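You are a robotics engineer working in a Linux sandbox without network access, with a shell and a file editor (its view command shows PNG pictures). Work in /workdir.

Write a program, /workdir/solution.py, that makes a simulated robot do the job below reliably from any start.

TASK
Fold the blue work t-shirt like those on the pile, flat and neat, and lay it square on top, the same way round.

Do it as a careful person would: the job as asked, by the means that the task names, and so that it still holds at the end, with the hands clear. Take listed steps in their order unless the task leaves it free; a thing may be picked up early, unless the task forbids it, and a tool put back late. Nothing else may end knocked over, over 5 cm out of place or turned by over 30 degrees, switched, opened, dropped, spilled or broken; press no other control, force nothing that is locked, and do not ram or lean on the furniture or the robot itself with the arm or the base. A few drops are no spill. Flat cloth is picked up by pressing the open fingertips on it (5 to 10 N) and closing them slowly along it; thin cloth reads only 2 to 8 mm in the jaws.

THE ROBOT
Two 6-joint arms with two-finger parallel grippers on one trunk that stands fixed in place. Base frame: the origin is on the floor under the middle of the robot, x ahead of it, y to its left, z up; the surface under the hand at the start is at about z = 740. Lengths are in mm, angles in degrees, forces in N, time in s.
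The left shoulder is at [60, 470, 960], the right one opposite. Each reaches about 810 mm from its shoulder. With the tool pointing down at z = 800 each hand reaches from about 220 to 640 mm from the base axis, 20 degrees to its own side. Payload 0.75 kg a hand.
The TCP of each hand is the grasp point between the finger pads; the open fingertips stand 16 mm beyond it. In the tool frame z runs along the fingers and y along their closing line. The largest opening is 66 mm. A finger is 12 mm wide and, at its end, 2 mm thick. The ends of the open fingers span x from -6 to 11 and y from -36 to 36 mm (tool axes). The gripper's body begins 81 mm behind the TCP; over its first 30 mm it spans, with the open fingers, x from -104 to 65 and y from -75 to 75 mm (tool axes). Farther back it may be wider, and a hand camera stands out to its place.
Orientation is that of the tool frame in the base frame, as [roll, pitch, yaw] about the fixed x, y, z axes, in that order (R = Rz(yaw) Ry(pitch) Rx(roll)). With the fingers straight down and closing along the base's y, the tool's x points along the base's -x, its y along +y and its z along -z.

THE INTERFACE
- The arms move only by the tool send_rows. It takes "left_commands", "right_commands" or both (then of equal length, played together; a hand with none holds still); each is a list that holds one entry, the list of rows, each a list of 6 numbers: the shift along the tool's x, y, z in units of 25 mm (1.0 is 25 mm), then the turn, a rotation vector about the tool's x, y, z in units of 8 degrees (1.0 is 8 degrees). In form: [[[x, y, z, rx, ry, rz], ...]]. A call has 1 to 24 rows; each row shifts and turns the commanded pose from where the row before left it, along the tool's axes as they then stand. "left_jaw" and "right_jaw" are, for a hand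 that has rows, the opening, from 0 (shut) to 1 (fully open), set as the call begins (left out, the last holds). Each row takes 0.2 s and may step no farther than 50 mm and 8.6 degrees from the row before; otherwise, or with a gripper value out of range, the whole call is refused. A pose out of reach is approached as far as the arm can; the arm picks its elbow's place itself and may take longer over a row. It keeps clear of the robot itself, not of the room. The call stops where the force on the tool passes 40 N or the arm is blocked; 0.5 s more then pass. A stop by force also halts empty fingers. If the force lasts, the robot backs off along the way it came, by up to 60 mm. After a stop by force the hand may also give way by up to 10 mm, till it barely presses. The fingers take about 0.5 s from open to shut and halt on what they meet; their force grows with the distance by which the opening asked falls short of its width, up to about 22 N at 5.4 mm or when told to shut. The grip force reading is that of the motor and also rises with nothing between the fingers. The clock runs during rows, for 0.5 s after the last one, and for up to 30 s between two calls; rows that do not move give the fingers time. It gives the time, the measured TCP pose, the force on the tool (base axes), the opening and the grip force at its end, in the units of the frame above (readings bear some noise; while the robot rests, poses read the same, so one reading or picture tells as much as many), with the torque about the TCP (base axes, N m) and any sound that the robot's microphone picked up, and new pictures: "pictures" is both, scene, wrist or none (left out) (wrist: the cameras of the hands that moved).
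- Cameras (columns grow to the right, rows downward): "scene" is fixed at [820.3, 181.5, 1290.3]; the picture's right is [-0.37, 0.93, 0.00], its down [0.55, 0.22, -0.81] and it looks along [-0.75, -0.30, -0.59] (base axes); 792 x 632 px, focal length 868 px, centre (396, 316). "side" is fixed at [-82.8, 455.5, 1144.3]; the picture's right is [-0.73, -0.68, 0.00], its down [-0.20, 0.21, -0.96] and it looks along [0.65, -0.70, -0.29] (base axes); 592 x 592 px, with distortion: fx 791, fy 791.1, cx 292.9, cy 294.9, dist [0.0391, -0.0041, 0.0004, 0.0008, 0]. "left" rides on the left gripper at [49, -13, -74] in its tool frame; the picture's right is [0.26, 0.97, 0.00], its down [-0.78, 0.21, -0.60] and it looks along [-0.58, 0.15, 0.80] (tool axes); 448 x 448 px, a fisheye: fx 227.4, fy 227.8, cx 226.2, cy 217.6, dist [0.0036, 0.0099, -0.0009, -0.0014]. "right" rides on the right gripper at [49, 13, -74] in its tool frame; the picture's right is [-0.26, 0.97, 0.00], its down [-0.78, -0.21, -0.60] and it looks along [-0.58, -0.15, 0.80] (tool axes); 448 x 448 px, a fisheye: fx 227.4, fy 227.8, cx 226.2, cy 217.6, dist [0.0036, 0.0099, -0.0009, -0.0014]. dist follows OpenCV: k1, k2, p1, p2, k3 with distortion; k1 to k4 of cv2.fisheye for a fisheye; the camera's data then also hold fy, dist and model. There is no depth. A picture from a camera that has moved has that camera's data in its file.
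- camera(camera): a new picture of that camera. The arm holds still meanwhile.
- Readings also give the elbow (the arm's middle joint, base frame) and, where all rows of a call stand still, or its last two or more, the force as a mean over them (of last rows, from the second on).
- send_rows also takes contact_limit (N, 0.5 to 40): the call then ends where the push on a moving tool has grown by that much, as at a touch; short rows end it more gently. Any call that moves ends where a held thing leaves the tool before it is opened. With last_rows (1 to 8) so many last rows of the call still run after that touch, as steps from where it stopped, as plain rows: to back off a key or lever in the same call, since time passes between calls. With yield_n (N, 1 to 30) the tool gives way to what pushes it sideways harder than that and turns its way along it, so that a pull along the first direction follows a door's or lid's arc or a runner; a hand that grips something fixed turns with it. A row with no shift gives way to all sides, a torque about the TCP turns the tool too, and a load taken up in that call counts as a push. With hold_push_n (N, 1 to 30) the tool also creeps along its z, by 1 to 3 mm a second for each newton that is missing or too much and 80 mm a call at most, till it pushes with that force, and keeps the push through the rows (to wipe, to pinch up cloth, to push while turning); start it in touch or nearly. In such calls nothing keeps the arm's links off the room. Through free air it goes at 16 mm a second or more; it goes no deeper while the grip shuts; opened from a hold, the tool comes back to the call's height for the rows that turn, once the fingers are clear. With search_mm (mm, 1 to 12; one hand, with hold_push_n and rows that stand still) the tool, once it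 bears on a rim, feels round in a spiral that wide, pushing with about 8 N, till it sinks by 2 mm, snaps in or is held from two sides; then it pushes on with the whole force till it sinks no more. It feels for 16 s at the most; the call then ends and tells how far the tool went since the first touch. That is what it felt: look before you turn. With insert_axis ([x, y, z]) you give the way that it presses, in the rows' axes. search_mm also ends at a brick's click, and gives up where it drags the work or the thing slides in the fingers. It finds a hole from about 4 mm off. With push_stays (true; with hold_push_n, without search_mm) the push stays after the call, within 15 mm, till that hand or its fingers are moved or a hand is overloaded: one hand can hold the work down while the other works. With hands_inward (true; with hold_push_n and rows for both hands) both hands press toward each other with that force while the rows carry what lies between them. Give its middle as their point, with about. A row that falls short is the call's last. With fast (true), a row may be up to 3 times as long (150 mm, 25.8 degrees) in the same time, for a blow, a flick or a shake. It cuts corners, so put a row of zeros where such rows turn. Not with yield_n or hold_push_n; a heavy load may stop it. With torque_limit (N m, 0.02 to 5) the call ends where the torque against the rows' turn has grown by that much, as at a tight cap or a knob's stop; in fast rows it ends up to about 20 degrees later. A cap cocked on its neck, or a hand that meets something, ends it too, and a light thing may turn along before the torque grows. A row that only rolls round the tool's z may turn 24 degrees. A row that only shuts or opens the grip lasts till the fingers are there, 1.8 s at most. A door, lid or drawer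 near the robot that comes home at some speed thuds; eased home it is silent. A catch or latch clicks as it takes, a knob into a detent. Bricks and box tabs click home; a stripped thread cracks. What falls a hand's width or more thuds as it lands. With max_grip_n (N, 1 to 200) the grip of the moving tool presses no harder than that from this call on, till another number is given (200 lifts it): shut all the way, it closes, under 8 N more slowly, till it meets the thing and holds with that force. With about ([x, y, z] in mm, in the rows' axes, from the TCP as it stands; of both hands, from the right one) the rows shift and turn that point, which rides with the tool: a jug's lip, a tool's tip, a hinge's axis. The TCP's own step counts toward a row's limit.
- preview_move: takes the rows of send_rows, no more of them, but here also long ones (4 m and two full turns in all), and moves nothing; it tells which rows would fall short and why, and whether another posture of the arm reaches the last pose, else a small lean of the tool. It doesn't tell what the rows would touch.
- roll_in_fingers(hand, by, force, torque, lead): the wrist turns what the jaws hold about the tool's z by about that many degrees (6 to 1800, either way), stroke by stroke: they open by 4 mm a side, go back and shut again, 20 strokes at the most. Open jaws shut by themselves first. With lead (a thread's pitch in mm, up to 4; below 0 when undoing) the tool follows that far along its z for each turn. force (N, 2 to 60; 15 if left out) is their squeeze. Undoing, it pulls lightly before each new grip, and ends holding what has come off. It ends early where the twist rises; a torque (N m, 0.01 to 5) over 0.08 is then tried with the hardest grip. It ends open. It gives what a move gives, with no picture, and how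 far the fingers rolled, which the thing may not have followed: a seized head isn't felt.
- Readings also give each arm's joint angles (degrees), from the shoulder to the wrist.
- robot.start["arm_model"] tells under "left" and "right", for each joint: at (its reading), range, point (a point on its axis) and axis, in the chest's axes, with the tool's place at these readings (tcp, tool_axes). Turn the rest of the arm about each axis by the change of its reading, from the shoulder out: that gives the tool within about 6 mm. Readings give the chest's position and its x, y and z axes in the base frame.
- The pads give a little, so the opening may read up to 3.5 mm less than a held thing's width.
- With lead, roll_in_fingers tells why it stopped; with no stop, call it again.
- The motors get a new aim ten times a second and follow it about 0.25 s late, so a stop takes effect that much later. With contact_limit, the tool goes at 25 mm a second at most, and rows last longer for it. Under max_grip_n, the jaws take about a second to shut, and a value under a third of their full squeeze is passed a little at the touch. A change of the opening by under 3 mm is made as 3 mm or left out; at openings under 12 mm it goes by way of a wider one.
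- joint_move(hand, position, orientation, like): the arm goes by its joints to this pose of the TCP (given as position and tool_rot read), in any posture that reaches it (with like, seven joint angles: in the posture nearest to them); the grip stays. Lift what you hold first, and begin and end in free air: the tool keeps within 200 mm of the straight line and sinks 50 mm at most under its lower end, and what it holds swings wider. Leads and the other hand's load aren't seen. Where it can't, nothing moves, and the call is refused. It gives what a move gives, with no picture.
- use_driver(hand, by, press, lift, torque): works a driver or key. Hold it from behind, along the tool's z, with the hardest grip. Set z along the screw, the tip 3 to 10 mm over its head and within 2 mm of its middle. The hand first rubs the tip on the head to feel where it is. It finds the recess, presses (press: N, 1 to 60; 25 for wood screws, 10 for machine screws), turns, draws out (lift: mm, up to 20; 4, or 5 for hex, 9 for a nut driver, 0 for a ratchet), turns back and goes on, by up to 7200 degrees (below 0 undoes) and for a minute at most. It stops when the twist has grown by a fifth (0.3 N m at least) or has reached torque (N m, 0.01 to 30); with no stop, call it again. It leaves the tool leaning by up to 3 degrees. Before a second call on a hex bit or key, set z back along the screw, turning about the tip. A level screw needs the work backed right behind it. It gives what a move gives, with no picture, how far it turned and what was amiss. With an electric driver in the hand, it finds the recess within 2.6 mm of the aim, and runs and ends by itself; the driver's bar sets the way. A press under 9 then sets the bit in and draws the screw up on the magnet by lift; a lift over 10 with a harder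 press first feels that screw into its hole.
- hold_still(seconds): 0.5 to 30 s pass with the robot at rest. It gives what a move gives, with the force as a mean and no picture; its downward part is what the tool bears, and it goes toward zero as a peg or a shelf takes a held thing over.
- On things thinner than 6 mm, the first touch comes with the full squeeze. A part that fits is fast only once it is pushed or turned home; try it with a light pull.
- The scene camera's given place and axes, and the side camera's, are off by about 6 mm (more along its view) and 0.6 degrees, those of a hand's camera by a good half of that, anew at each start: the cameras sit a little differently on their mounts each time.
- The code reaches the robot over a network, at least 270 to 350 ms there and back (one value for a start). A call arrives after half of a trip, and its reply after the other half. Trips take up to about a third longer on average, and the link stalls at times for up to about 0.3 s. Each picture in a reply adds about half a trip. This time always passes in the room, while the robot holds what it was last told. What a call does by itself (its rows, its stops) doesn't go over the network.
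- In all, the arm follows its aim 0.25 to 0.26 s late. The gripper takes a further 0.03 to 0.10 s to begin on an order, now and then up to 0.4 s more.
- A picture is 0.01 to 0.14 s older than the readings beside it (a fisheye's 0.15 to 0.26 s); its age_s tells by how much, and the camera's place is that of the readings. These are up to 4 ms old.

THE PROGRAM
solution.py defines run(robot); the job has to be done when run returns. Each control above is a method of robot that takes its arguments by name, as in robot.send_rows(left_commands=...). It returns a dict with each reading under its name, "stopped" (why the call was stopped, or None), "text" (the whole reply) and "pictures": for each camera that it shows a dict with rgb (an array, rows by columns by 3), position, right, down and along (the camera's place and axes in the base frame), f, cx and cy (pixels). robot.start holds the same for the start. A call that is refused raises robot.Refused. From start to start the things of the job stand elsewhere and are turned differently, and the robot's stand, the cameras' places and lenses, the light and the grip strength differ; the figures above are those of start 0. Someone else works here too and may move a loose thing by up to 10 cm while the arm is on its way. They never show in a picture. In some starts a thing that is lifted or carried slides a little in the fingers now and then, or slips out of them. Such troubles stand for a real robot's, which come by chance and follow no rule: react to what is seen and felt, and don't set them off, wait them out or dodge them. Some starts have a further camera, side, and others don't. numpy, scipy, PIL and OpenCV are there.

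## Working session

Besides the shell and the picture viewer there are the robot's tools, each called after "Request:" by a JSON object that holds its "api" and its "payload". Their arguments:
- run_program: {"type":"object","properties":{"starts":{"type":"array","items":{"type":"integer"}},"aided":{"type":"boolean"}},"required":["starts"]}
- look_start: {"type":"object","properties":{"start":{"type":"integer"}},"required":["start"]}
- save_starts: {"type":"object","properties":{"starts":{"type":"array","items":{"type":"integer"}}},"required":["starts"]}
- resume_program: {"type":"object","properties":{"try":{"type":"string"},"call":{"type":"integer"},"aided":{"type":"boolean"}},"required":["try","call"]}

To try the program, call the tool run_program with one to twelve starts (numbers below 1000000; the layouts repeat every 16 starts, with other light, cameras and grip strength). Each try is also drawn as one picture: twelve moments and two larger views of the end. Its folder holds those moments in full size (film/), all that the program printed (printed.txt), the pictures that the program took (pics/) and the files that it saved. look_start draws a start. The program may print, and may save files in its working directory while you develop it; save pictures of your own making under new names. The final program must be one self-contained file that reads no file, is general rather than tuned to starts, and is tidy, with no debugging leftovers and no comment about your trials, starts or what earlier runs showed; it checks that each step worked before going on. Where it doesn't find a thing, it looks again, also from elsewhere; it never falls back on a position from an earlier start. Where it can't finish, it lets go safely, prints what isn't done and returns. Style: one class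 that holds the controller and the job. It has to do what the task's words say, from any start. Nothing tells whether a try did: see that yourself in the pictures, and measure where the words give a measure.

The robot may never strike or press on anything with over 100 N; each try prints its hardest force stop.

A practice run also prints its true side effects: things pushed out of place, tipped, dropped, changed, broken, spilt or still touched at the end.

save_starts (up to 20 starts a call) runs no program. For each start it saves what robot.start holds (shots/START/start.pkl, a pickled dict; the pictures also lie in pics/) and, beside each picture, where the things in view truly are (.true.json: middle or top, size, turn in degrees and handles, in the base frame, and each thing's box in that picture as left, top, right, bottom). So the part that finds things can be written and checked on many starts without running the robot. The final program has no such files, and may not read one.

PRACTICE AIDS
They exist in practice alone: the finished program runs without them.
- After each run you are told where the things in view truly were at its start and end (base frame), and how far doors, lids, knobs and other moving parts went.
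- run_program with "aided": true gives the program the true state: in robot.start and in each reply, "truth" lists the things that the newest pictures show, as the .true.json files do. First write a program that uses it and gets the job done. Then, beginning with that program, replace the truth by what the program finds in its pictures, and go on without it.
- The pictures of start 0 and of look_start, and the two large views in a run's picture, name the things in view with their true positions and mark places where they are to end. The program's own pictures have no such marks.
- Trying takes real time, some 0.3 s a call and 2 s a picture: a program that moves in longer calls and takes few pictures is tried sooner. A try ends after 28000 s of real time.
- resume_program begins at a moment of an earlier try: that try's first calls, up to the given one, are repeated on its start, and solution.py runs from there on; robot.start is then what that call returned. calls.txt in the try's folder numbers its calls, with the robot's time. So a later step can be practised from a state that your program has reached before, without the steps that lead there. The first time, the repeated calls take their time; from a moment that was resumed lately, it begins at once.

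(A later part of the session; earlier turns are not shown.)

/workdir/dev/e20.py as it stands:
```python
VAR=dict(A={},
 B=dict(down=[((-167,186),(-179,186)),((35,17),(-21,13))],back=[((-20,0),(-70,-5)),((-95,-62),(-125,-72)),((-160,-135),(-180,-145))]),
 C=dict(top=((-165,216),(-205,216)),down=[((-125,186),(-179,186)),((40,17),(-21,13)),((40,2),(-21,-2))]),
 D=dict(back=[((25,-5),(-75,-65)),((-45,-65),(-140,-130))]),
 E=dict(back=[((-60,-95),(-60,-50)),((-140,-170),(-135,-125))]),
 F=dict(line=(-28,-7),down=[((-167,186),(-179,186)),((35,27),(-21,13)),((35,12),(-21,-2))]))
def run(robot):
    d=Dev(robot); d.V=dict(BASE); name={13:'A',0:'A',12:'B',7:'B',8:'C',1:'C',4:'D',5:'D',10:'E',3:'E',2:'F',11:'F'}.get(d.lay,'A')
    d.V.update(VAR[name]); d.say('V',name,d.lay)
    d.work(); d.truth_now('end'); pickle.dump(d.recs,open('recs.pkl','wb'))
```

```bash
cd /workdir && ls dev && wc -l dev/core.py dev/see.py dev/job.py dev/devx.py dev/e20.py && cat dev/build.sh && cat dev/core.py
```

```text
base0.py
build.sh
buildr.sh
calib.py
calib2.py
core.py
core_old.py
core_x3.py
core_x4.py
core_x6.py
devx.py
e1.py
e10.py
e11.py
e12.py
e13.py
e14.py
e15.py
e16.py
e17.py
e18.py
e19.py
e2.py
e20.py
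e3.py
e3b.py
e4.py
e5.py
e6.py
e7.py
e8.py
e9.py
fake.py
job.py
job_classic.py
job_old.py
job_x3.py
job_x4.py
job_x5.py
job_x6.py
job_x7.py
job_x8.py
lays.py
mk.sh
mk2.py
off.py
r1.py
r2.py
resume.py
see.py
see_old.py
see_x3.py
see_x4.py
sheet.py
show.py
states.py
t1.py
tab.py
tab2.py
tab3.py
tab4.py
tab5.py
vis.py
  415 dev/core.py
  134 dev/see.py
  370 dev/job.py
   68 dev/devx.py
   10 dev/e20.py
  997 total
cd /workdir; cat dev/core.py dev/see.py dev/job.py dev/devx.py dev/$1.py > solution.py
from types import SimpleNamespace

import cv2
import numpy as np
from scipy import ndimage
from scipy.spatial import cKDTree
from scipy.spatial.transform import Rotation, Slerp

HANDS = ("left", "right")
SIDE = {"left": 1.0, "right": -1.0}
UP = np.array([0.0, 0.0, 1.0])
TABLE = 740.0
CLOTH = TABLE + 2.0
TIP = np.array([2.5, 0.0, 16.0])
UPPER_ARM, FOREARM, HAND = 305.9, 300.0, 199.7
REACH = 586.0
GRIP = 25.0
FRONT = 262.0
THINNEST = 1.3
BEND = 0.25
FRICTION_RADIUS = 125.0
CELL = 2.5
GRID = np.stack(np.meshgrid(np.arange(170, 930, CELL), np.arange(-900, 640, CELL), indexing="ij"), -1)


def unit(v):
    v = np.asarray(v, float)
    return v / (np.linalg.norm(v, axis=-1, keepdims=True) + 1e-12)


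def turn(axis, degrees):
    return Rotation.from_rotvec(np.asarray(axis, float) * np.radians(degrees)).as_matrix()


def bearing(v):
    return float(np.degrees(np.arctan2(v[1], v[0])))


def heading(degrees):
    return np.array([np.cos(np.radians(degrees)), np.sin(np.radians(degrees))])


def lifted(xy, z):
    return np.array([xy[0], xy[1], z], float)


def tool_axes(yaw=0.0, lean=0.0, toward=0.0):
    """Fingers down, turned by yaw, then leant so that they point toward the given bearing."""
    return turn(lifted(heading(toward - 90), 0), lean) @ turn(UP, yaw) @ np.diag([-1.0, 1.0, -1.0])


class Unfinished(Exception):
    """A step of the job can't be done."""


class Missed(Unfinished):
    """The shirt wasn't caught, but still lies so that the step can begin anew."""


class ShirtFolder:
    def __init__(self, robot):
        self.robot = robot
        self.reading = robot.start
        self.shoulder = {h: np.array([60.0, 470.0 * SIDE[h], 960.0]) for h in HANDS}
        self.joint_error = {h: np.zeros(6) for h in HANDS}
        self.mount_error = {c: np.zeros(6) for c in (*HANDS, "scene", "side")}
        self.aim = {h: self.read_pose(h) for h in HANDS}
        self.goal = {h: self.tip_pose(h) for h in HANDS}
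        self.level = {h: 0.0 for h in HANDS}
        self.adrift = set()
        self.pile = self.topmost = self.home = None

    # ---- kinematics

    def read_pose(self, hand):
        axes = Rotation.from_euler("xyz", self.reading[hand + "_tool_rot"], degrees=True).as_matrix()
        return np.array(self.reading[hand + "_position"], float), axes

    def joint_lines(self, hand, tcp, axes):
        """Direction of, and a point on, each joint's axis for this tool pose (elbow up)."""
        shoulder = self.shoulder[hand]
        wrist = tcp - HAND * axes[:, 2]
        span = min(np.linalg.norm(wrist - shoulder), UPPER_ARM + FOREARM - 0.1)
        out = unit(wrist - shoulder)
        across = unit(np.cross(UP, out))
        along = (span ** 2 + UPPER_ARM ** 2 - FOREARM ** 2) / (2 * span)
        elbow = shoulder + along * out + np.sqrt(UPPER_ARM ** 2 - along ** 2) * np.cross(out, across)
        forearm = unit(wrist - elbow)
        return [(UP, shoulder), (across, shoulder), (across, elbow), (forearm, wrist),
                (unit(np.cross(forearm, axes[:, 2])), wrist), (axes[:, 2], wrist)]

    @staticmethod
    def displaced(lines, errors, position, axes):
        for (axis, point), error in zip(lines[::-1], errors[::-1]):
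            rotation = turn(axis, error)
            position, axes = point + rotation @ (position - point), rotation @ axes
        return position, axes

    def true_tip(self, hand, tcp, axes):
        return self.displaced(self.joint_lines(hand, tcp, axes), self.joint_error[hand], tcp + axes @ TIP, axes)

    def tip_pose(self, hand):
        return self.true_tip(hand, *self.read_pose(hand))

    def motor_pose(self, hand, tip, axes):
        """The pose to command so that the fingertips truly come to this one."""
        tcp, rot = tip - axes @ TIP, axes
        for _ in range(3):
            rot = axes @ self.true_tip(hand, tcp, rot)[1].T @ rot
            tcp = tcp + tip - self.true_tip(hand, tcp, rot)[0]
        return tcp, rot

    def limits(self, hand, tcp, axes):
        """By how much a commanded pose overstretches the arm, and by how much it leaves the wrist too straight."""
        lines = self.joint_lines(hand, tcp, axes)
        across, elbow, forearm, wrist = lines[1][0], lines[2][1], *lines[3]
        rise = np.degrees(np.arcsin((elbow[2] - self.shoulder[hand][2]) / UPPER_ARM))
        bend = np.degrees(np.arctan2(np.cross(forearm, axes[:, 2]) @ across, forearm @ axes[:, 2]))
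        stretch = np.linalg.norm(wrist - self.shoulder[hand]) - REACH
        return max(stretch, 3 * (11.5 - rise), 2 * (bend - 118)), 12 - bend

    def reachable(self, hand, tip, axes):
        return max(self.limits(hand, *self.motor_pose(hand, tip, axes))) <= 0

    def within_reach(self, hand, tip, axes):
        """The command for this pose, with the tool leant, and at last drawn in, as far as the arm needs."""
        out = unit((tip - self.shoulder[hand]) * [1, 1, 0])
        outward, inward = turn(np.cross(out, UP), 0.5), turn(np.cross(out, UP), -0.5)
        for _ in range(3):
            tcp, rot = self.motor_pose(hand, tip, axes)
            point = tcp + rot @ TIP
            for tries in range(400):
                stretch, straight = self.limits(hand, point - rot @ TIP, rot)
                if stretch <= 0 and straight <= 0:
                    break
                if stretch > 0 and straight > -1:
                    point = point - 2 * unit(point - self.shoulder[hand])
                else:
                    rot = (outward if stretch > 0 else inward) @ rot
            if tries < 3:
                break
            axes = self.true_tip(hand, point - rot @ TIP, rot)[1]
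        return point - rot @ TIP, rot

    def pitched(self, hand, tip, axes, line, steepest=75):
        """This pose with the tool tilted no more than the arm's reach asks for, if it can about the level line of this bearing."""
        out = unit((tip - self.shoulder[hand])[:2])
        square = heading(line + 90) * np.sign(heading(line + 90) @ out)
        options = []
        for share in np.linspace(0, 1, 5):
            hinge = lifted(heading(bearing(square + share * (out - square)) - 90), 0)
            for pitch in np.arange(0, steepest + share * (84 - steepest) + 1, 3):
                pose = tip, turn(hinge, pitch) @ axes
                stretch, straight = self.limits(hand, *self.motor_pose(hand, *pose))
                options.append((max(stretch + 8, straight), len(options), pose))
                if options[-1][0] < 0:
                    return pose
        return min(options)[2]

    def pinch_pose(self, hand, xy, yaw, height, least_lean):
        """Fingertips level on this point, leaning as nearly toward the given bearing as the arm's reach allows."""
        radial = bearing(lifted(xy, 0) - self.shoulder[hand])
        tip, yaw = lifted(xy, height - 14), min(yaw, radial + 155)
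        for share in np.linspace(0, 1, 9):
            toward = yaw + share * (radial - yaw)
            for lean in (*np.arange(least_lean, 28 + 20 * share, 2.0), *np.arange(least_lean - 2, -1, -2.0)):
                axes = tool_axes(toward, lean, toward)
                if self.reachable(hand, tip, axes) and self.reachable(hand, tip + 50 * UP, axes):
                    return lifted(xy, height), axes
        return None

    # ---- motion

    def follow(self, paths, jaw=None, hold=0, pictures=None, **options):
        """Plays true fingertip poses, one list a hand and all equally long, a row each."""
        aims = {h: [self.aim[h]] + [self.within_reach(h, *pose) for pose in path] for h, path in paths.items()}
        steps = {h: [self.aim[h]] for h in paths}
        for i in range(len(next(iter(paths.values())))):
            count = max(self.rows_needed(a[i], a[i + 1], 49.0) for a in aims.values())
            for hand, a in aims.items():
                steps[hand] += self.between(a[i], a[i + 1], count)
        rows = {hand: self.rows(poses) + [[0.0] * 6] * hold for hand, poses in steps.items()}
        for hand, poses in steps.items():
            self.aim[hand], self.goal[hand] = poses[-1], paths[hand][-1]
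        total = len(next(iter(rows.values())))
        for first in range(0, total, 24):
            call = dict(options)
            for hand in paths:
                call[hand + "_commands"] = [rows[hand][first:first + 24]]
                if jaw is not None:
                    call[hand + "_jaw"] = jaw
            if pictures and first + 24 >= total:
                call["pictures"] = pictures
            self.reading = self.robot.send_rows(**call)
            if self.reading["stopped"] or "out of reach" in self.reading["text"]:
                for hand in paths:
                    self.aim[hand], self.goal[hand] = self.read_pose(hand), self.tip_pose(hand)
                self.adrift |= set(paths)
                return False
        return True

    def is_clear(self, *legs):
        """Whether the arms can go through these poses without meeting each other or the trunk."""
        call = {hand + "_commands": [self.rows([self.aim[hand]] + [self.within_reach(hand, *leg[hand]) for leg in legs])]
                for hand in legs[0]}
        return "fall short" not in self.robot.preview_move(**call)["text"]

    @staticmethod
    def rows(poses):
        return [np.r_[r.T @ (q - p) / 25, Rotation.from_matrix(r.T @ s).as_rotvec(degrees=True) / 8].round(5).tolist()
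                for (p, r), (q, s) in zip(poses, poses[1:])]

    @staticmethod
    def rows_needed(a, b, step, spin=8.4):
        angle = np.degrees(Rotation.from_matrix(a[1].T @ b[1]).magnitude())
        return max(1, int(np.ceil(max(np.linalg.norm(b[0] - a[0]) / step, angle / spin))))

    @staticmethod
    def between(a, b, count):
        shares = np.arange(1, count + 1) / count
        axes = Slerp([0, 1], Rotation.from_matrix([a[1], b[1]]))(shares).as_matrix()
        return [(a[0] + (b[0] - a[0]) * s, r) for s, r in zip(shares, axes)]

    def move(self, *legs, step=42.0, **options):
        """Goes straight through the given poses; each leg is a dict from hand to pose."""
        paths = {hand: [] for hand in legs[0]}
        at = {hand: self.goal[hand] for hand in paths}
        for leg in legs:
            count = max(self.rows_needed(at[h], leg[h], step, 7.8) for h in paths)
            for hand in paths:
                paths[hand] += self.between(at[hand], leg[hand], count)
            at = leg
        return self.follow(paths, **options)

    def descend(self, poses, **options):
        """Comes down through free air, where a hand that was stopped earlier can tell its commanded pose anew."""
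        if self.move(poses, **options) and self.adrift & set(poses):
            for hand in self.adrift & set(poses):
                tcp, axes = self.read_pose(hand)
                self.aim[hand] = tcp - 4 * UP, self.aim[hand][1]
            self.adrift -= set(poses)
            self.move(poses)

    def shifted(self, hands, shift):
        return {h: (self.goal[h][0] + shift, self.goal[h][1]) for h in hands}

    # ---- pictures

    @staticmethod
    def rays(picture, pixels):
        a = (pixels[:, 0] - picture["cx"]) / picture["f"]
        b = (pixels[:, 1] - picture["cy"]) / picture.get("fy", picture["f"])
        k = picture.get("dist")
        if picture.get("model") == "fisheye":
            radius = np.hypot(a, b) + 1e-9
            angle = radius
            for _ in range(5):
                angle = radius / np.polyval([k[3], k[2], k[1], k[0], 1], angle ** 2)
            return np.stack([np.sin(angle) * a / radius, np.sin(angle) * b / radius, np.cos(angle)], 1)
        if k is not None and len(a):
            a, b = cv2.undistortPoints(np.stack([a, b], 1)[:, None], np.eye(3), np.array(k, float))[:, 0].T
        return unit(np.stack([a, b, np.ones_like(a)], 1))

    def views(self):
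        """The pictures of the last reply, each with what is needed to place its camera."""
        found = []
        for name, picture in self.reading["pictures"].items():
            view = dict(name=name, picture=picture, play=np.zeros(6), origin=np.array(picture["position"], float),
                        axes=np.array([picture["right"], picture["down"], picture["along"]], float).T)
            view["colours"] = self.colours(picture)
            if name in HANDS:
                view["lines"] = self.joint_lines(name, *self.read_pose(name))
            if view["colours"]:
                found.append(view)
        return found

    def camera_pose(self, view):
        error = self.mount_error[view["name"]]
        origin, axes = view["origin"] + view["axes"] @ error[:3], view["axes"] @ turn(error[3:], 1.0)
        if "lines" in view:
            return self.displaced(view["lines"], self.joint_error[view["name"]] + view["play"], origin, axes)
        return origin, axes

    def on_plane(self, view, rays, height=CLOTH):
        origin, axes = self.camera_pose(view)
        d = rays @ axes.T
        return origin[:2] + d[:, :2] * ((height - origin[2]) / np.minimum(d[:, 2], -1e-3))[:, None]

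    def pixels(self, view, points):
        """Where points of the room lie in a hand camera's picture."""
        picture = view["picture"]
        origin, axes = self.camera_pose(view)
        x, y, z = np.moveaxis((points - origin) @ axes, -1, 0)
        radius = np.hypot(x, y) + 1e-9
        angle = np.arctan2(radius, z)
        scale = angle * np.polyval([*picture["dist"][::-1], 1], angle ** 2) / radius
        return picture["cx"] + picture["f"] * scale * x, picture["cy"] + picture["fy"] * scale * y

    @staticmethod
    def colours(picture):
        """How much each pixel is cloth rather than table, and print rather than cloth; None if no cloth shows."""
        image = cv2.GaussianBlur(picture["rgb"].astype("f4"), (0, 0), 0.8)
        red, green, blue = image.transpose(2, 0, 1)
        total = red + green + blue + 30
        inside = np.zeros(red.shape, bool)
        inside[3:-3, 3:-3] = True
        if picture.get("model") == "fisheye":
            v, u = np.indices(red.shape)
            inside &= np.hypot(u - picture["cx"], v - picture["cy"]) < 238
        blueness, yellowness = blue - red, (red + green) / 2 - blue
        sure = (blueness / total > 0.12) & (blue > 70) & inside
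        if sure.sum() < 200:
            return None
        cloth = np.median(image[sure], 0)
        light = (blueness / total < 0.03) & (green > 1.15 * cloth[1]) & inside
        if light.sum() < 200:
            return None
        table = np.median(image[light], 0)
        shirt = (blueness / total > 0.09) & (blue > 0.4 * cloth[2])
        tint = (green - blue) / total
        yellow = (tint > np.median(tint[light]) + 0.035) & (red > 110)
        labels = ndimage.label(yellow)[0]
        surrounded = ndimage.grey_closing(shirt, size=(61, 1)) | ndimage.grey_closing(shirt, size=(1, 61))
        yellow &= (np.bincount(labels.ravel(), surrounded.ravel()) > 0.6 * np.bincount(labels.ravel()))[labels]
        low = (cloth[0] + cloth[1]) / 2 - cloth[2]
        high = np.median(yellowness[yellow & inside]) if (yellow & inside).sum() > 30 else np.inf
        vivid = ndimage.binary_dilation(-tint > 0.55 * np.median(-tint[sure]))
        return SimpleNamespace(
            cloth=(blueness - table[2] + table[0]) / (cloth[2] - cloth[0] - table[2] + table[0]), vivid=vivid,
            print=(yellowness - low) / (high - low) * ndimage.binary_dilation(yellow, iterations=2),
            blue=shirt, table=(green > 0.72 * table[1]) & (blueness / total < 0.04) & ~yellow,
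            dark=(blue < 0.6 * cloth[2]) & (red < 0.45 * table[0]) & (blueness / total < 0.09), inside=inside)

    @staticmethod
    def edges(colours):
        """Sub-pixel points on the cloth's outline (kind 0) and the print's (kind 1), with outward normals."""

        def at(field, points):
            return ndimage.map_coordinates(field.astype("f4"), points.T[::-1], order=1, mode="nearest")

        found = [(np.zeros(0), np.zeros((0, 2)), np.zeros((0, 2)))]
        for kind, field in enumerate((colours.cloth, colours.print)):
            contours = cv2.findContours((field > 0.5).astype("u1"), cv2.RETR_EXTERNAL, cv2.CHAIN_APPROX_NONE)[0]
            contours = [c[:, 0] for c in contours if len(c) > 40]
            if not contours:
                continue
            points = np.vstack(contours)[::3].astype(float)
            dv, du = np.gradient(cv2.GaussianBlur(field, (0, 0), 1.5))
            normals = -unit(np.stack([at(du, points), at(dv, points)], 1))
            profile = np.stack([at(field, points + normals * s) for s in np.arange(-4, 4.1, 0.5)], 1)
            high, low = profile[:, :2].mean(1, keepdims=True), profile[:, -2:].mean(1, keepdims=True)
            points += normals * (np.clip((profile - low) / (high - low + 1e-6), 0, 1).sum(1, keepdims=True) / 2 - 4.25)
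            outer, inner = points + 4 * normals, points - 4 * normals
            good = at(colours.inside, outer) * at(colours.inside, inner) > 0.99
            good &= (at(colours.blue, outer) if kind else at(colours.table, outer) * at(colours.blue, inner)) > 0.9
            found.append((np.full(good.sum(), kind), points[good], normals[good]))
        return tuple(np.concatenate(part) for part in zip(*found))

    def calibrate(self, views, wanted):
        """Fits the joints' zero errors and the cameras' mounts so that all views show the shirt in one place."""
        used = []
        for view in views:
            kind, pixels, normals = self.edges(view["colours"])
            rays = self.rays(view["picture"], pixels)
            xy = self.on_plane(view, rays)
            keep = (rays @ view["axes"][2] < -0.35) & wanted(xy)
            if keep.sum() > 15:
                pixels, normals = pixels[keep], normals[keep]
                steps = (0, normals[:, ::-1] * [1, -1], normals)
                used.append((view, kind[keep], [self.rays(view["picture"], pixels + s) for s in steps]))
        unknowns = [(self.joint_error[h], i, s) for h in HANDS for i, s in enumerate((0.8, 0.6, 0.7, 3, 3, 3))]
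        for name, error in self.mount_error.items():
            spread = (2, 2, 2, 0.25, 0.25, 0.25) if name in HANDS else (3.5, 3.5, 6, 0.35, 0.35, 0.35)
            unknowns += [(error, i, s) for i, s in enumerate(spread)]
        unknowns += [(v["play"], i, 0.25) for v, _, _ in used if "lines" in v for i in (3, 4, 5)]
        firmness = np.array([s for _, _, s in unknowns], float) ** -2
        for gate in (60, 45, 30, 20, 12, 8, 6, 5):
            seen = []
            for view, kind, (rays, along, outward) in used:
                xy = self.on_plane(view, rays)
                normals = unit(self.on_plane(view, along) - xy)[:, ::-1] * [1, -1]
                pixel = np.sum(normals * (self.on_plane(view, outward) - xy), 1)
                normals *= np.sign(pixel)[:, None]
                slope = np.zeros((len(xy), 2, len(unknowns)))
                own = (self.joint_error.get(view["name"]), self.mount_error[view["name"]], view["play"])
                for k, (array, i, _) in enumerate(unknowns):
                    if any(array is a for a in own):
                        array[i] += 1e-3
                        slope[:, :, k] = (self.on_plane(view, rays) - xy) / 1e-3
                        array[i] -= 1e-3
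                keys = np.c_[xy, normals * gate * 1.2, kind * 1000]
                seen.append((xy, normals, 0.5 + 0.3 * pixel ** 2, slope, keys, cKDTree(keys)))
            matrix, push = np.diag(firmness), -firmness * [a[i] for a, i, _ in unknowns]
            gaps = []
            for first in seen:
                for second in seen:
                    if first is second:
                        continue
                    distance, j = second[5].query(first[4], distance_upper_bound=gate + 3)
                    i = np.flatnonzero(np.isfinite(distance))
                    j = j[i]
                    gap = np.sum((first[0][i] - second[0][j]) * second[1][j], 1)
                    rows = np.einsum("na,nak->nk", second[1][j], first[3][i] - second[3][j])
                    noise = first[2][i] + second[2][j]
                    weight = 1 / (noise * (1 + gap ** 2 / (noise + (gate / 4) ** 2)) * 3 * len(seen))
                    matrix += (rows.T * weight) @ rows
                    push -= (rows.T * weight) @ gap
                    gaps.append(gap)
            for (array, i, _), change in zip(unknowns, np.linalg.solve(matrix, push)):
                array[i] += change
        self.goal = {h: self.true_tip(h, *self.aim[h]) for h in HANDS}
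        gaps = np.concatenate(gaps)
        return len(gaps), np.median(np.abs(gaps))
```

```bash
cd /workdir && cat dev/job.py
```

```text
    # ---- looking

    def eye_pose(self, hand, xy, yaw):
        """A pose whose camera has a clear view of the table around this point."""
        out = bearing(lifted(xy, 0) - self.shoulder[hand])
        for lean in range(0, 60, 2):
            axes = tool_axes(yaw, lean, out)
            tip = lifted(xy, CLOTH) - 390 * axes[:, 2]
            if self.reachable(hand, tip, axes):
                break
        return tip, axes

    def look(self, poses):
        self.move(poses, hold=2, jaw=1.0, pictures="wrist")
        return self.views()

    def look_down(self, places, yaws=(0, 65)):
        if self.goal[next(iter(places))][1][1, 1] < 0.8:
            yaws = yaws[::-1]
        return [view for yaw in yaws for view in self.look(
            {hand: self.eye_pose(hand, xy, -SIDE[hand] * yaw) for hand, xy in places.items()})]

    def find(self, name, places, near, height, doubt=3, radius=265, without=None, views=()):
        """Measures the garment near the given point, looking from elsewhere until it shows."""
        views = list(views)
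        for shift, yaws in (((0, 0), (0, 65)), ((-60, 90), (30, -25)), ((60, -90), (50, -10))):
            if places:
                views += self.look_down({hand: np.add(xy, shift) for hand, xy in places.items()}, yaws)
            marks = [p for p in self.prints(views, height, doubt) if np.linalg.norm(p[:2] - near) < 220]
            if marks:
                piece = self.piece_at(views, min(marks, key=lambda p: np.linalg.norm(p[:2] - near)), radius, without)
                if piece:
                    piece.views = views
                    return piece
        raise Unfinished(f"I can't make out the {name}")

    def find_folded(self, name, middle, height, hands=HANDS, **options):
        hand = "left" if middle[1] > 0 and "left" in hands else "right"
        return self.find(name, {hand: middle}, middle, height, **options)

    def find_shirt(self, mark):
        """The open or halved shirt, whose print is near this point."""
        places = {"left": mark + [0, 40], "right": mark - [0, 260]}
        shirt = self.find("shirt", places, mark, CLOTH + 3, radius=620, without=self.pile)
        return shirt if shirt.length > 520 else self.by_collar(shirt)

    def survey(self):
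        """Finds the shirt and the pile, and learns the arms' and cameras' errors from the pictures."""
        views = self.views()
        for x, y, z, yaw, lean in ((380, 230, 1090, 0, -8), (500, 200, 980, 45, 10), (380, 250, 920, 75, 0),
                                   (560, 230, 920, -10, 15), (440, 450, 1110, 0, 0)):
            views += self.look({h: (np.array([x, SIDE[h] * y - 30, z]), tool_axes(-SIDE[h] * yaw, lean)) for h in HANDS})
        for x, y in ((400, 330), (560, 560), (330, 620), (None, None)):
            marks = sorted(self.prints(views, TABLE + 20, 10), key=lambda p: abs(p[1]))
            if len(marks) >= 2:
                break
            if x is None:
                raise Unfinished("I can't find both the shirt and the pile")
            views += self.look_down({hand: (x, SIDE[hand] * y) for hand in HANDS})
        shirt, pile = marks[0][:2], marks[1][:2]
        way, apart = unit(shirt - pile), np.linalg.norm(shirt - pile)
        self.calibrate(views, lambda xy: np.abs((xy - pile) @ way - (apart + 460) / 2) < (apart + 140) / 2)
        self.pile = self.topmost = self.find_folded("pile", pile, TABLE + 31, views=views)
        return self.find("shirt", None, shirt, CLOTH, radius=620, without=self.pile, views=views)

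    # ---- handling cloth

    def pinch(self, spots, yaw, surface=CLOTH, leans=(0,), thickness=THINNEST, mark=None):
        """Presses the open fingertips on the cloth at these spots and closes them, if the print is still at its mark."""
        hands, drift = list(spots), {hand: 0.0 for hand in spots}

        def over(height):
            return {h: (poses[h][0] + UP * (self.level[h] + rim[h] + height) - drift[h], poses[h][1]) for h in hands}

        if mark is not None:
            self.check_unmoved(spots, yaw / 2, mark)
        for lean in leans:
            poses = {hand: self.pinch_pose(hand, spots[hand], yaw, surface, lean) for hand in hands}
            if all(poses.values()):
                rim = {hand: 8.5 * abs(axes[2, 0]) for hand, (_, axes) in poses.items()}
                if self.is_clear(over(80), over(-14)):
                    break
        else:
            raise Unfinished("the shirt lies out of reach")
        self.move(over(80), jaw=1.0)
        for push, least in ((8, thickness), (10, thickness), (12, THINNEST)):
            self.descend(over(26), jaw=1.0)
            drift = {h: (self.tip_pose(h)[0] - self.goal[h][0]) * [1, 1, 0] for h in poses}
            self.move(over(-4), step=14)
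            for _ in range(3):
                lack = {h: np.clip((push - self.reading[h + "_wrist_force"][2]) / 1.2, 0, 5) for h in hands}
                if max(lack.values()) < 1.2:
                    break
                self.move({h: (self.goal[h][0] - UP * lack[h], self.goal[h][1]) for h in hands})
            if surface == CLOTH:
                self.level.update({h: np.clip(self.tip_pose(h)[0][2] - rim[h] - CLOTH, -8, 8) for h in hands})
            self.move(self.shifted(hands, 0), hold=1, jaw=0, max_grip_n=GRIP)
            for hand in hands:
                self.goal[hand] = lifted(self.goal[hand][0] + drift[hand], surface), self.goal[hand][1]
            hands = [hand for hand in hands if not self.holds(hand, least)]
            if not hands:
                return
            self.move(self.shifted(hands, -2 * UP), jaw=1.0)
            self.move(over(45))
        raise Missed("the fingers don't catch the cloth")

    def check_unmoved(self, spots, yaw, mark):
        """Looks from just above the spots whether the print is still at its mark."""
        back = min(0, max((mark - spot) @ heading(yaw) for spot in spots.values())) * heading(yaw)
        views = self.look({hand: (lifted(spot + back, CLOTH + 200), tool_axes(yaw)) for hand, spot in spots.items()})
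        shifts = [np.linalg.norm(p[:2] - mark) for p in self.prints(views, CLOTH + 3, 3)]
        self.note("unmoved", shifts=shifts, snap=False)
        if shifts and 25 < min(shifts) < 160:
            raise Missed("the shirt keeps being moved")

    def holds(self, hand, least=THINNEST):
        return least < self.reading[hand + "_gripper_width"] < 15

    def carry(self, legs, step, failure=Unfinished):
        if not self.move(*legs, step=step):
            raise failure("the arms were stopped while they carried the shirt")
        if not all(self.holds(hand) for hand in legs[0]):
            raise failure("the shirt slipped from the fingers")

    def release(self, hands, away=(0, 0), opening=0.3):
        away = lifted(away, 0)
        self.move(self.shifted(hands, 0), jaw=opening)
        self.move(self.shifted(hands, 8 * away + 10 * UP), self.shifted(hands, 12 * away + 70 * UP), step=25)

    def let_go(self):
        """Lowers whatever the hands still hold, opens them and lifts them clear."""
        holding = [hand for hand in HANDS if self.holds(hand)]
        if holding:
            self.move({h: (self.goal[h][0] - UP * max(self.goal[h][0][2] - TABLE - 90, 0), self.goal[h][1]) for h in holding})
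            self.release(holding)
        self.move({h: (self.goal[h][0] + UP * max(TABLE + 150 - self.goal[h][0][2], 0), self.goal[h][1]) for h in HANDS}, jaw=1.0)

    def rest(self, hands=HANDS):
        self.move({hand: self.rest_pose(hand) for hand in hands})

    @staticmethod
    def rest_pose(hand):
        return np.array([380.0, 380.0 * SIDE[hand], 1080.0]), tool_axes()

    # ---- sliding the pile

    def push_pile(self, middle, angle, hands):
        """Pushes the pile by one side along a bend toward this place, and returns how far it should have gone.

        A push ends early where the bend changes, the arm's reach ends, or the place is near enough for a last look.
        """
        pile = self.pile
        way = middle - pile.middle
        side = 90 * np.sign(way @ heading(angle + 90))
        length = np.linalg.norm(way)
        askew = (bearing(way) - pile.angle - side + 180) % 360 - 180
        last_turn = np.clip(angle - pile.angle, -BEND * length, BEND * length)
        bow = np.clip(6 * askew - 3 * last_turn, abs(last_turn) - BEND * length, BEND * length - abs(last_turn))
        shares = np.linspace(0, 1, int(length / 16) + 2)
        facings = pile.angle + side + last_turn * shares + bow * shares * (1 - shares)
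        levers = FRICTION_RADIUS ** 2 * np.radians(last_turn + bow * (1 - 2 * shares)) / length
        track = np.vstack([[0, 0], np.cumsum(heading((facings[1:] + facings[:-1]) / 2).T, 0)])
        track = pile.middle + track * (way @ heading(angle + side)) / (track[-1] @ heading(angle + side))
        count = np.sum((np.abs(levers - levers[0]) < 50) & ((length < 250) | (length * (1 - shares) > 130)))
        count = max(count, min(len(track), 7))
        lever = levers[:count].mean()

        def pose(hand, i, back=0.0, height=0.0):
            tip = track[i] - (pile.width / 2 + 6 + back) * heading(facings[i]) + lever * heading(facings[i] - 90)
            return lifted(tip, TABLE + 13 + self.level[hand] + height), tool_axes(facings[i], self.V["plean"], facings[i])

        def strain(hand, i, back=0.0):
            return self.limits(hand, *self.motor_pose(hand, *pose(hand, i, back)))[0]

        def pushing(i, back=0.0):
            """Joint friction leaves an arm that draws in lower than one that reaches out."""
            reach = [np.linalg.norm(pose(hand, i, b)[0] - self.shoulder[hand]) for b in (40, 0)]
            return pose(hand, i, back, self.V["ff"] * np.clip((reach[0] - reach[1]) / 8, 0, 1))

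        hand = min(hands, key=lambda h: max(strain(h, 0, 28), strain(h, min(5, count - 1))))
        last = max(i for i in range(count) if i == 0 or strain(hand, i) < 25)
        self.move({h: pose(h, 0, 28, 130) if h == hand else self.rest_pose(h) for h in hands}, jaw=1.0)
        self.descend({hand: pose(hand, 0, 28)}, step=30)
        self.follow({hand: [pushing(0, 14)] + [pushing(i) for i in range(last + 1)]}, hold=1)
        away = -lifted(heading(facings[last]), 0)
        self.move(self.shifted([hand], 30 * away + 8 * UP), self.shifted([hand], 45 * away + 130 * UP), step=30)
        self.note("pushed", snap=False, hand=hand, last=(last, len(track)), lever=round(lever), bow=round(bow / 4), expect=track[last], angle=round(facings[last] - side, 1))
        return track[last] - pile.middle

    def find_pile(self, shift, hands):
        """Follows the pile by the print on its top."""
        seen = self.find_folded("pile", self.topmost.mark + shift, self.topmost.top, hands)
        self.pile, self.topmost = self.carried_with(self.pile, self.topmost, seen), seen
        self.note("pile", snap=False, middle=self.pile.middle, angle=round(self.pile.angle, 1))

    def slide_pile(self, middle, angle, hands):
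        way = np.sign(middle[1] - self.pile.middle[1])
        for _ in range(6):
            if (middle[1] - self.pile.middle[1]) * way < 10:
                break
            self.find_pile(self.push_pile(middle, angle, hands), hands)
        if np.linalg.norm(middle - self.pile.middle) > 45:
            raise Unfinished("the pile doesn't slide to its place")

    # ---- the steps of the job

    def draw_within_reach(self, shirt):
        """Draws the open shirt along by its neck until both hands can take it by the waist."""
        shift = self.V["shift_y"] - self.spot(shirt, self.pile.low, 0)[1]
        if shift < 25:
            return shirt
        self.rest(["right"])
        self.pinch({"left": self.spot(shirt, self.V["neck"], 0)}, shirt.angle - 90 + self.V["neck_yaw"], mark=shirt.mark)
        end = np.array([self.V["shift_x"], shift - self.V["gain"], self.level["left"]])
        self.carry([self.shifted(["left"], s) for s in (22 * UP, end + 22 * UP, end)], 25, Missed)
        self.release(["left"], opening=1.0)
        return self.find_shirt(shirt.mark + [0, shift])

    def fold_across(self, shirt):
        """Hangs the shirt by its waist and lays it down aslant, where both arms reach, with the hem half underneath."""
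        V = self.V
        line = self.pile.low - V["fold"]
        seams = self.extent(shirt, 1, line - 40, line + 40) + (V["near_in"], -V["far_in"])
        hem = [self.extent(shirt, 0, right - 25, right + 25)[0] for right in (-150, 0, 110)]
        spots = {"right": self.spot(shirt, line + hem[0] - hem[1], seams[0]),
                 "left": self.spot(shirt, line + hem[2] - hem[1], seams[1])}
        self.note("spots", hem=hem, seam=seams, spots=spots, snap=False)
        self.pinch(spots, shirt.angle - 90, leans=(10, 0), mark=shirt.mark)
        grips = {hand: turn(UP, -shirt.angle) @ self.goal[hand][1] for hand in HANDS}
        span, hang = V["width"] - V["near_in"] - V["far_in"], self.pile.length - 10
        taken, start, slant = np.array([FRONT, spots["right"][1]]), np.array(V["R0"], float), V["theta"]

        def held(near, angle, height, slack=0):
            tips = {"right": near, "left": near + (span - slack) * heading(angle - 90)}
            return {h: self.pitched(h, lifted(tips[h], CLOTH + height + self.level[h]), turn(UP, angle) @ grips[h], angle - 90, 45)
                    for h in HANDS}

        def laying(way, height):
            return held(start - way * heading(slant), slant, height)

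        self.carry([self.shifted(HANDS, 40 * UP)], 30, Missed)
        self.carry([held(taken + [0, 20], 90, 110, 50), held(taken + [0, 40], 90, hang - 40, 20),
                    held((taken + start) / 2 + 20, (90 + slant) / 2, hang + 30), laying(0, hang + 28)], 30)
        way = hang + V["drag"]
        self.carry([laying(8, hang - 15), laying(way - V["late"], 45), laying(way, 16)], 24)
        self.release(HANDS, -heading(slant))
        shirt = self.find_shirt(start - (way - 140) * heading(slant) + span / 2 * heading(slant - 90))
        if abs(shirt.length - self.pile.length) > 45:
            raise Unfinished("the cross fold hasn't come out")
        return shirt

    def take_by_side(self, shirt):
        """Pinches the halved shirt at both ends of the line of its near side fold."""
        line = -self.pile.width / 2
        low = self.extent(shirt, 0, line - 20, line + 40)[0]
        span = max(shirt.high - self.V["shoulder"] - low - 22, 236)
        spots = {"right": self.spot(shirt, low + 22, line + self.V["line"][0]), "left": self.spot(shirt, low + 22 + span, line + self.V["line"][1])}
        self.pinch(spots, shirt.angle, CLOTH + 3, leans=(25, 17, 9), thickness=4.5, mark=shirt.mark)
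        hold = SimpleNamespace(start=spots["right"], angle=shirt.angle, span=span, middle=(shirt.high - low) / 2 - 22,
                               axes={hand: turn(UP, -shirt.angle) @ self.goal[hand][1] for hand in HANDS})
        self.carry([self.held(hold, hold.start, hold.angle, CLOTH + 25)], 24, Missed)
        return hold

    def held(self, hold, start, angle, height, rise=0):
        """Both hands' poses with the held line running from this point and height toward this bearing."""
        tips = {"right": lifted(start, height),
                "left": lifted(start + np.sqrt(hold.span ** 2 - rise ** 2) * heading(angle), height + rise)}
        return {h: (tips[h] + UP * self.level[h], turn(UP, angle) @ hold.axes[h]) for h in HANDS}

    def draw_aside(self, hold):
        """Draws the shirt to the left, out of the pile's way; the right hand lets go and the left one keeps its hold."""
        hold.start, hold.angle = np.array(self.V["end"], float), self.V["end_angle"]
        self.carry([self.held(hold, hold.start + self.V["via"], hold.angle, CLOTH + 25),
                    self.held(hold, hold.start, hold.angle, CLOTH + 14)], 24)
        self.move(self.shifted(["right"], -14 * UP), hold=1)
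        self.move(self.shifted(["right"], lifted(self.V["spread"] * heading(hold.angle + 90), 0)), step=14, hold=1, jaw=1.0)
        hold.left_at = self.tip_pose("right")[0][:2]
        self.move(self.shifted(["right"], 80 * UP), step=25)

    def fold_sides(self, hold):
        """Hangs the halved shirt by one fold line and lays it on the pile so that both sides end underneath."""
        self.pinch({"right": hold.left_at}, hold.angle, CLOTH + 3, leans=(25, 17, 9), thickness=4.5)
        hold.axes["right"] = turn(UP, -hold.angle) @ self.goal["right"][1]
        hold.span += self.V["taut"]
        pile, V = self.pile, self.V
        (near, far), wide = pile.sides, pile.width
        middle = (pile.low + pile.high + hold.span) / 2 - hold.middle

        def held(start, angle, height, rise=0):
            poses = self.held(hold, start, angle, height, rise)
            return {hand: self.pitched(hand, *pose, angle) for hand, pose in poses.items()}

        def above(side, height, waist, collar):
            """The held line over the pile; each end lies so far to the right of this side and over this height."""
            right, rise = np.subtract(collar, waist)
            along = np.sqrt(hold.span ** 2 - right ** 2 - rise ** 2)
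            return held(self.spot(pile, middle - along / 2, side + waist[0]), pile.angle - bearing((along, right)),
                        pile.top + height + waist[1], rise)

        self.carry([held(hold.start - [10, 0], hold.angle, CLOTH + 70),
                    held(hold.start - [15, 20], hold.angle - 5, CLOTH + 330),
                    held(hold.start - [30, 60], (hold.angle + pile.angle) / 2, CLOTH + 500),
                    above(far, wide, *V["top"])], 32)
        self.carry([above(far, wide, *ends) for ends in V["down"]], 22)
        self.carry([above(far, wide, *ends) for ends in V["back"]] + [above(near, 0, *ends) for ends in V["last"]], 22)
        self.truth_now("laid")
        self.release(HANDS, -pile.right)
        self.move(self.shifted(["left"], 80 * UP), {"left": self.rest_pose("left")})

    def pat_flat(self):
        """Presses the side folds down with the open fingertips."""
        pile = self.pile
        left, right = pile.sides
        self.truth_now("released")
        for up, across in ((45, left + 30), (45, right - 70), (45, right - 45), (45, right - 22), (150, right - 28), (255, right - 28)):
            tip = self.spot(pile, pile.low + up, across)
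            axes = tool_axes(90, 12, bearing(lifted(tip, 0) - self.shoulder["right"]))
            self.move(*[{"right": (lifted(tip, pile.top + self.level["right"] + height), axes)} for height in (95, 38, 17, 17, 95)],
                      step=30, jaw=1.0)
            self.truth_now(f"pat{up}_{across:.0f}")

    def check_fold(self):
        """Measures the folded shirt against the pile beneath it, and returns what is amiss."""
        pile = self.pile
        shirt = self.topmost = self.find_folded("folded shirt", pile.mark, pile.top + 22, doubt=8)
        outline = (shirt.area - pile.mark) @ np.array([pile.up, pile.right]).T
        beyond = np.r_[[pile.low, pile.sides[0]] - outline.min(0), outline.max(0) - [pile.high, pile.sides[1]]]
        offset = (shirt.mark - pile.mark) @ np.array([pile.up, pile.right]).T
        self.note("checked", snap=False, beyond=beyond, offset=offset, turn=round(shirt.tri - pile.angle, 1))
        return [fault for fault, found in (
            ("the shirt sticks out past the pile", beyond.max() > 25),
            ("the shirt doesn't lie square on the pile", np.abs(offset).max() > 25 or abs(shirt.tri - pile.angle) > 10)) if found]

    def surely(self, step, shirt):
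        """Does a step, and begins it anew from a fresh look where the shirt has moved or escapes the fingers."""
        for _ in range(2):
            try:
                return step(shirt)
            except Missed:
                self.let_go()
                shirt = self.find_shirt(shirt.mark)
        return step(shirt)

    def fold_onto_pile(self):
        shirt = self.surely(self.draw_within_reach, self.survey())
        shirt = self.surely(self.fold_across, shirt)
        hold = self.surely(self.take_by_side, shirt)
        self.draw_aside(hold)
        self.find_pile(0, ["right"])
        self.home = self.pile
        self.slide_pile(np.array([self.V["pile_x"], hold.start[1] - self.V["gap"]]), 0.0, ["right"])
        self.fold_sides(hold)
        self.pat_flat()
        return self.check_fold()

    def put_pile_back(self):
        if self.home is not None:
            self.slide_pile(self.home.middle, self.home.angle, HANDS)
        self.rest()

    def work(self):
        faults = []
        for part in (self.fold_onto_pile, self.put_pile_back):
            try:
                faults += part() or []
            except (Unfinished, self.robot.Refused) as error:
                faults.append(str(error))
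                self.let_go()
                self.rest()
        print("Not done: " + "; ".join(faults) if faults else "The shirt lies folded on the pile.")
```

```bash
cd /workdir && cat dev/see.py
```

```text
    # ---- finding the shirts

    def prints_in(self, view):
        """The ray through the middle of each whole chest print in a picture."""
        colours = view["colours"]
        labels = ndimage.label(ndimage.binary_fill_holes(ndimage.binary_closing(colours.print > 0.5)))[0]
        found = []
        for label in np.flatnonzero(np.bincount(labels.ravel())[1:] > 40) + 1:
            blob = labels == label
            ring = ndimage.binary_dilation(blob, iterations=4) & ~ndimage.binary_dilation(blob)
            rays = self.rays(view["picture"], np.argwhere(blob)[:, ::-1].astype(float))
            hull = cv2.moments(cv2.convexHull(self.on_plane(view, rays).astype("f4")))
            if colours.inside[ring].all() and colours.dark[ring].mean() < 0.02 and 1500 < hull["m00"] < 7500:
                middle = lifted(np.array([hull["m10"], hull["m01"]]) / hull["m00"], CLOTH)
                found.append(unit(middle - self.camera_pose(view)[0]))
        return found

    def prints(self, views, height, doubt):
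        """The places of the chest prints, whose height is known to within the given doubt."""
        groups = []
        for view in (v for v in views if v["name"] in HANDS):
            origin = self.camera_pose(view)[0]
            for ray in (r for r in self.prints_in(view) if r[2] < -0.5):
                spot = origin + ray * (height - origin[2]) / ray[2]
                group = next((g for g in groups if np.linalg.norm(g[0][2] - spot) < 150), None)
                if group is None:
                    groups.append(group := [])
                group.append((origin, ray, spot))
        places = []
        for group in groups:
            matrix, push = np.outer(UP, UP) * (2 / doubt) ** 2, height * UP * (2 / doubt) ** 2
            for origin, ray, _ in group:
                across = (np.eye(3) - np.outer(ray, ray)) * ray[2] ** 2
                matrix, push = matrix + across, push + across @ origin
            places.append(np.linalg.solve(matrix, push))
        return places

    def top_view(self, views, height):
        """The cloth and the prints on a grid at this height, each cell from the steepest clear views."""
        points = np.dstack([GRID, np.full(GRID.shape[:2], height)])
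        total = np.zeros(points.shape)
        for view in (v for v in views if v["name"] in HANDS):
            colours = view["colours"]
            hidden = ndimage.binary_dilation(ndimage.binary_opening(colours.dark, iterations=2), iterations=3)
            layers = np.dstack([colours.cloth * colours.vivid * ~hidden, colours.print, colours.inside * np.where(hidden, 0.01, 1)])
            u, v = self.pixels(view, points)
            layers = cv2.remap(layers.astype("f4"), u.astype("f4"), v.astype("f4"), cv2.INTER_LINEAR)
            weight = layers[..., 2] ** 4 * unit(self.camera_pose(view)[0] - points)[..., 2] ** 14
            total += np.dstack([layers[..., 0], layers[..., 1], np.ones_like(weight)]) * weight[..., None]
        return total[..., 0] / (total[..., 2] + 1e-60) > 0.5, total[..., 1] / (total[..., 2] + 1e-60) > 0.5

    def piece_at(self, views, place, radius, without=None):
        """The garment whose print is at this place: its axes, and its outline measured from the print."""
        cloth, yellow = self.top_view(views, (place[2] + max(CLOTH, place[2] - 16)) / 2)
        distance = np.linalg.norm(GRID - place[:2], axis=-1)
        yellow = ndimage.binary_fill_holes(yellow & (distance < 90))
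        cloth = ndimage.binary_fill_holes(cloth | (distance < 90)) & (distance < radius)
        if without is not None:
            cloth &= ~self.covers(without, GRID, 8)
        labels = ndimage.label(ndimage.binary_opening(cloth, iterations=3))[0]
        mask = (labels == labels.flat[np.argmin(distance)]) & (labels > 0)
        mask = ndimage.binary_dilation(mask, iterations=3) & cloth
        if yellow.sum() < 100 or mask.sum() * CELL ** 2 < 50000:
            return None
        rim = GRID[mask & ~ndimage.binary_erosion(mask)]

        def straightness(angle):
            spread = [rim @ heading(angle + quarter) for quarter in (0, 90)]
            counts = [np.bincount(((s - s.min()) * 2).astype(int)).astype(float) for s in spread]
            return sum(np.sum(ndimage.gaussian_filter1d(c, 5, mode="constant") ** 2) for c in counts)

        angle = max(np.arange(0, 90, 2.0), key=straightness)
        angle = max(angle + np.arange(-2, 2.1, 0.2), key=straightness)
        quarters = angle + np.arange(-180, 180, 90)
        chest = place[:2] - GRID[mask].mean(0)
        triangle = GRID[yellow] @ [1, 1j]
        points_to = np.angle(np.sum((triangle - triangle.mean()) ** 3))
        if np.linalg.norm(chest) > 80:
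            angle = max(quarters, key=lambda a: chest @ heading(a))
        else:
            angle = max(quarters, key=lambda a: np.cos(points_to - 3 * np.radians(a)))
        tri = angle + (np.degrees(points_to) / 3 - angle + 60) % 120 - 60
        return self.measured(SimpleNamespace(mark=place[:2], top=place[2], tri=tri, area=GRID[mask]), angle)

    def measured(self, piece, angle):
        piece.angle, piece.up, piece.right = angle, heading(angle), heading(angle - 90)
        piece.cells = (piece.area - piece.mark) @ np.array([piece.up, piece.right]).T
        middle = piece.cells[np.abs(piece.cells[:, 1]) < 120]
        piece.low, piece.high = self.extent(piece, 0, -100, 100)[0], np.percentile(middle[:, 0], 99.97) + 2
        piece.sides = self.extent(piece, 1, piece.low + 30, piece.high - 70)
        piece.length, piece.width = piece.high - piece.low, np.ptp(piece.sides)
        piece.middle = self.spot(piece, (piece.low + piece.high) / 2, piece.sides.mean())
        return piece

    def by_collar(self, piece):
        """The same garment with its axis taken from the print and, if that shows, from the middle of the collar."""
        piece = self.measured(piece, piece.tri)
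        tips = []
        for side in (-1, 1):
            cells = piece.cells[np.abs(piece.cells[:, 1] - 75 * side) < 55]
            tips.append(cells[cells[:, 0] > cells[:, 0].max() - 4].mean(0))
        up, right = np.mean(tips, 0)
        self.note("collar", tips=tips, snap=False)
        if 130 < np.linalg.norm(tips[0] - tips[1]) < 175 and 175 < up < 225:
            return self.measured(piece, piece.angle - 0.6 * bearing((up, right)))
        return piece

    def carried_with(self, pile, before, now):
        """The pile after a print that lies on it has gone from one pose to another."""
        change = now.tri - before.tri
        mark = now.mark + turn(UP, change)[:2, :2] @ (pile.mark - before.mark)
        angle = pile.angle + change
        pile = SimpleNamespace(**vars(pile) | dict(mark=mark, angle=angle, up=heading(angle), right=heading(angle - 90)))
        pile.middle = self.spot(pile, (pile.low + pile.high) / 2, pile.sides.mean())
        return pile

    @staticmethod
    def extent(piece, axis, low, high):
        """The outline's usual least and greatest value on one axis (0 up, 1 right), within a band on the other."""
        band = np.floor((piece.cells[:, 1 - axis] - low) / (2 * CELL)).astype(int)
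        rows = [piece.cells[band == i, axis] for i in range(int((high - low) / (2 * CELL)))]
        ends = [(row.min() - CELL / 2, row.max() + CELL / 2) for row in rows if len(row)]
        return np.median(ends, 0) if ends else np.zeros(2)

    @staticmethod
    def spot(piece, up, right):
        return piece.mark + up * piece.up + right * piece.right

    @staticmethod
    def covers(piece, points, margin):
        offset = points - piece.middle
        return ((np.abs(offset @ piece.up) < piece.length / 2 + margin)
                & (np.abs(offset @ piece.right) < piece.width / 2 + margin))
```

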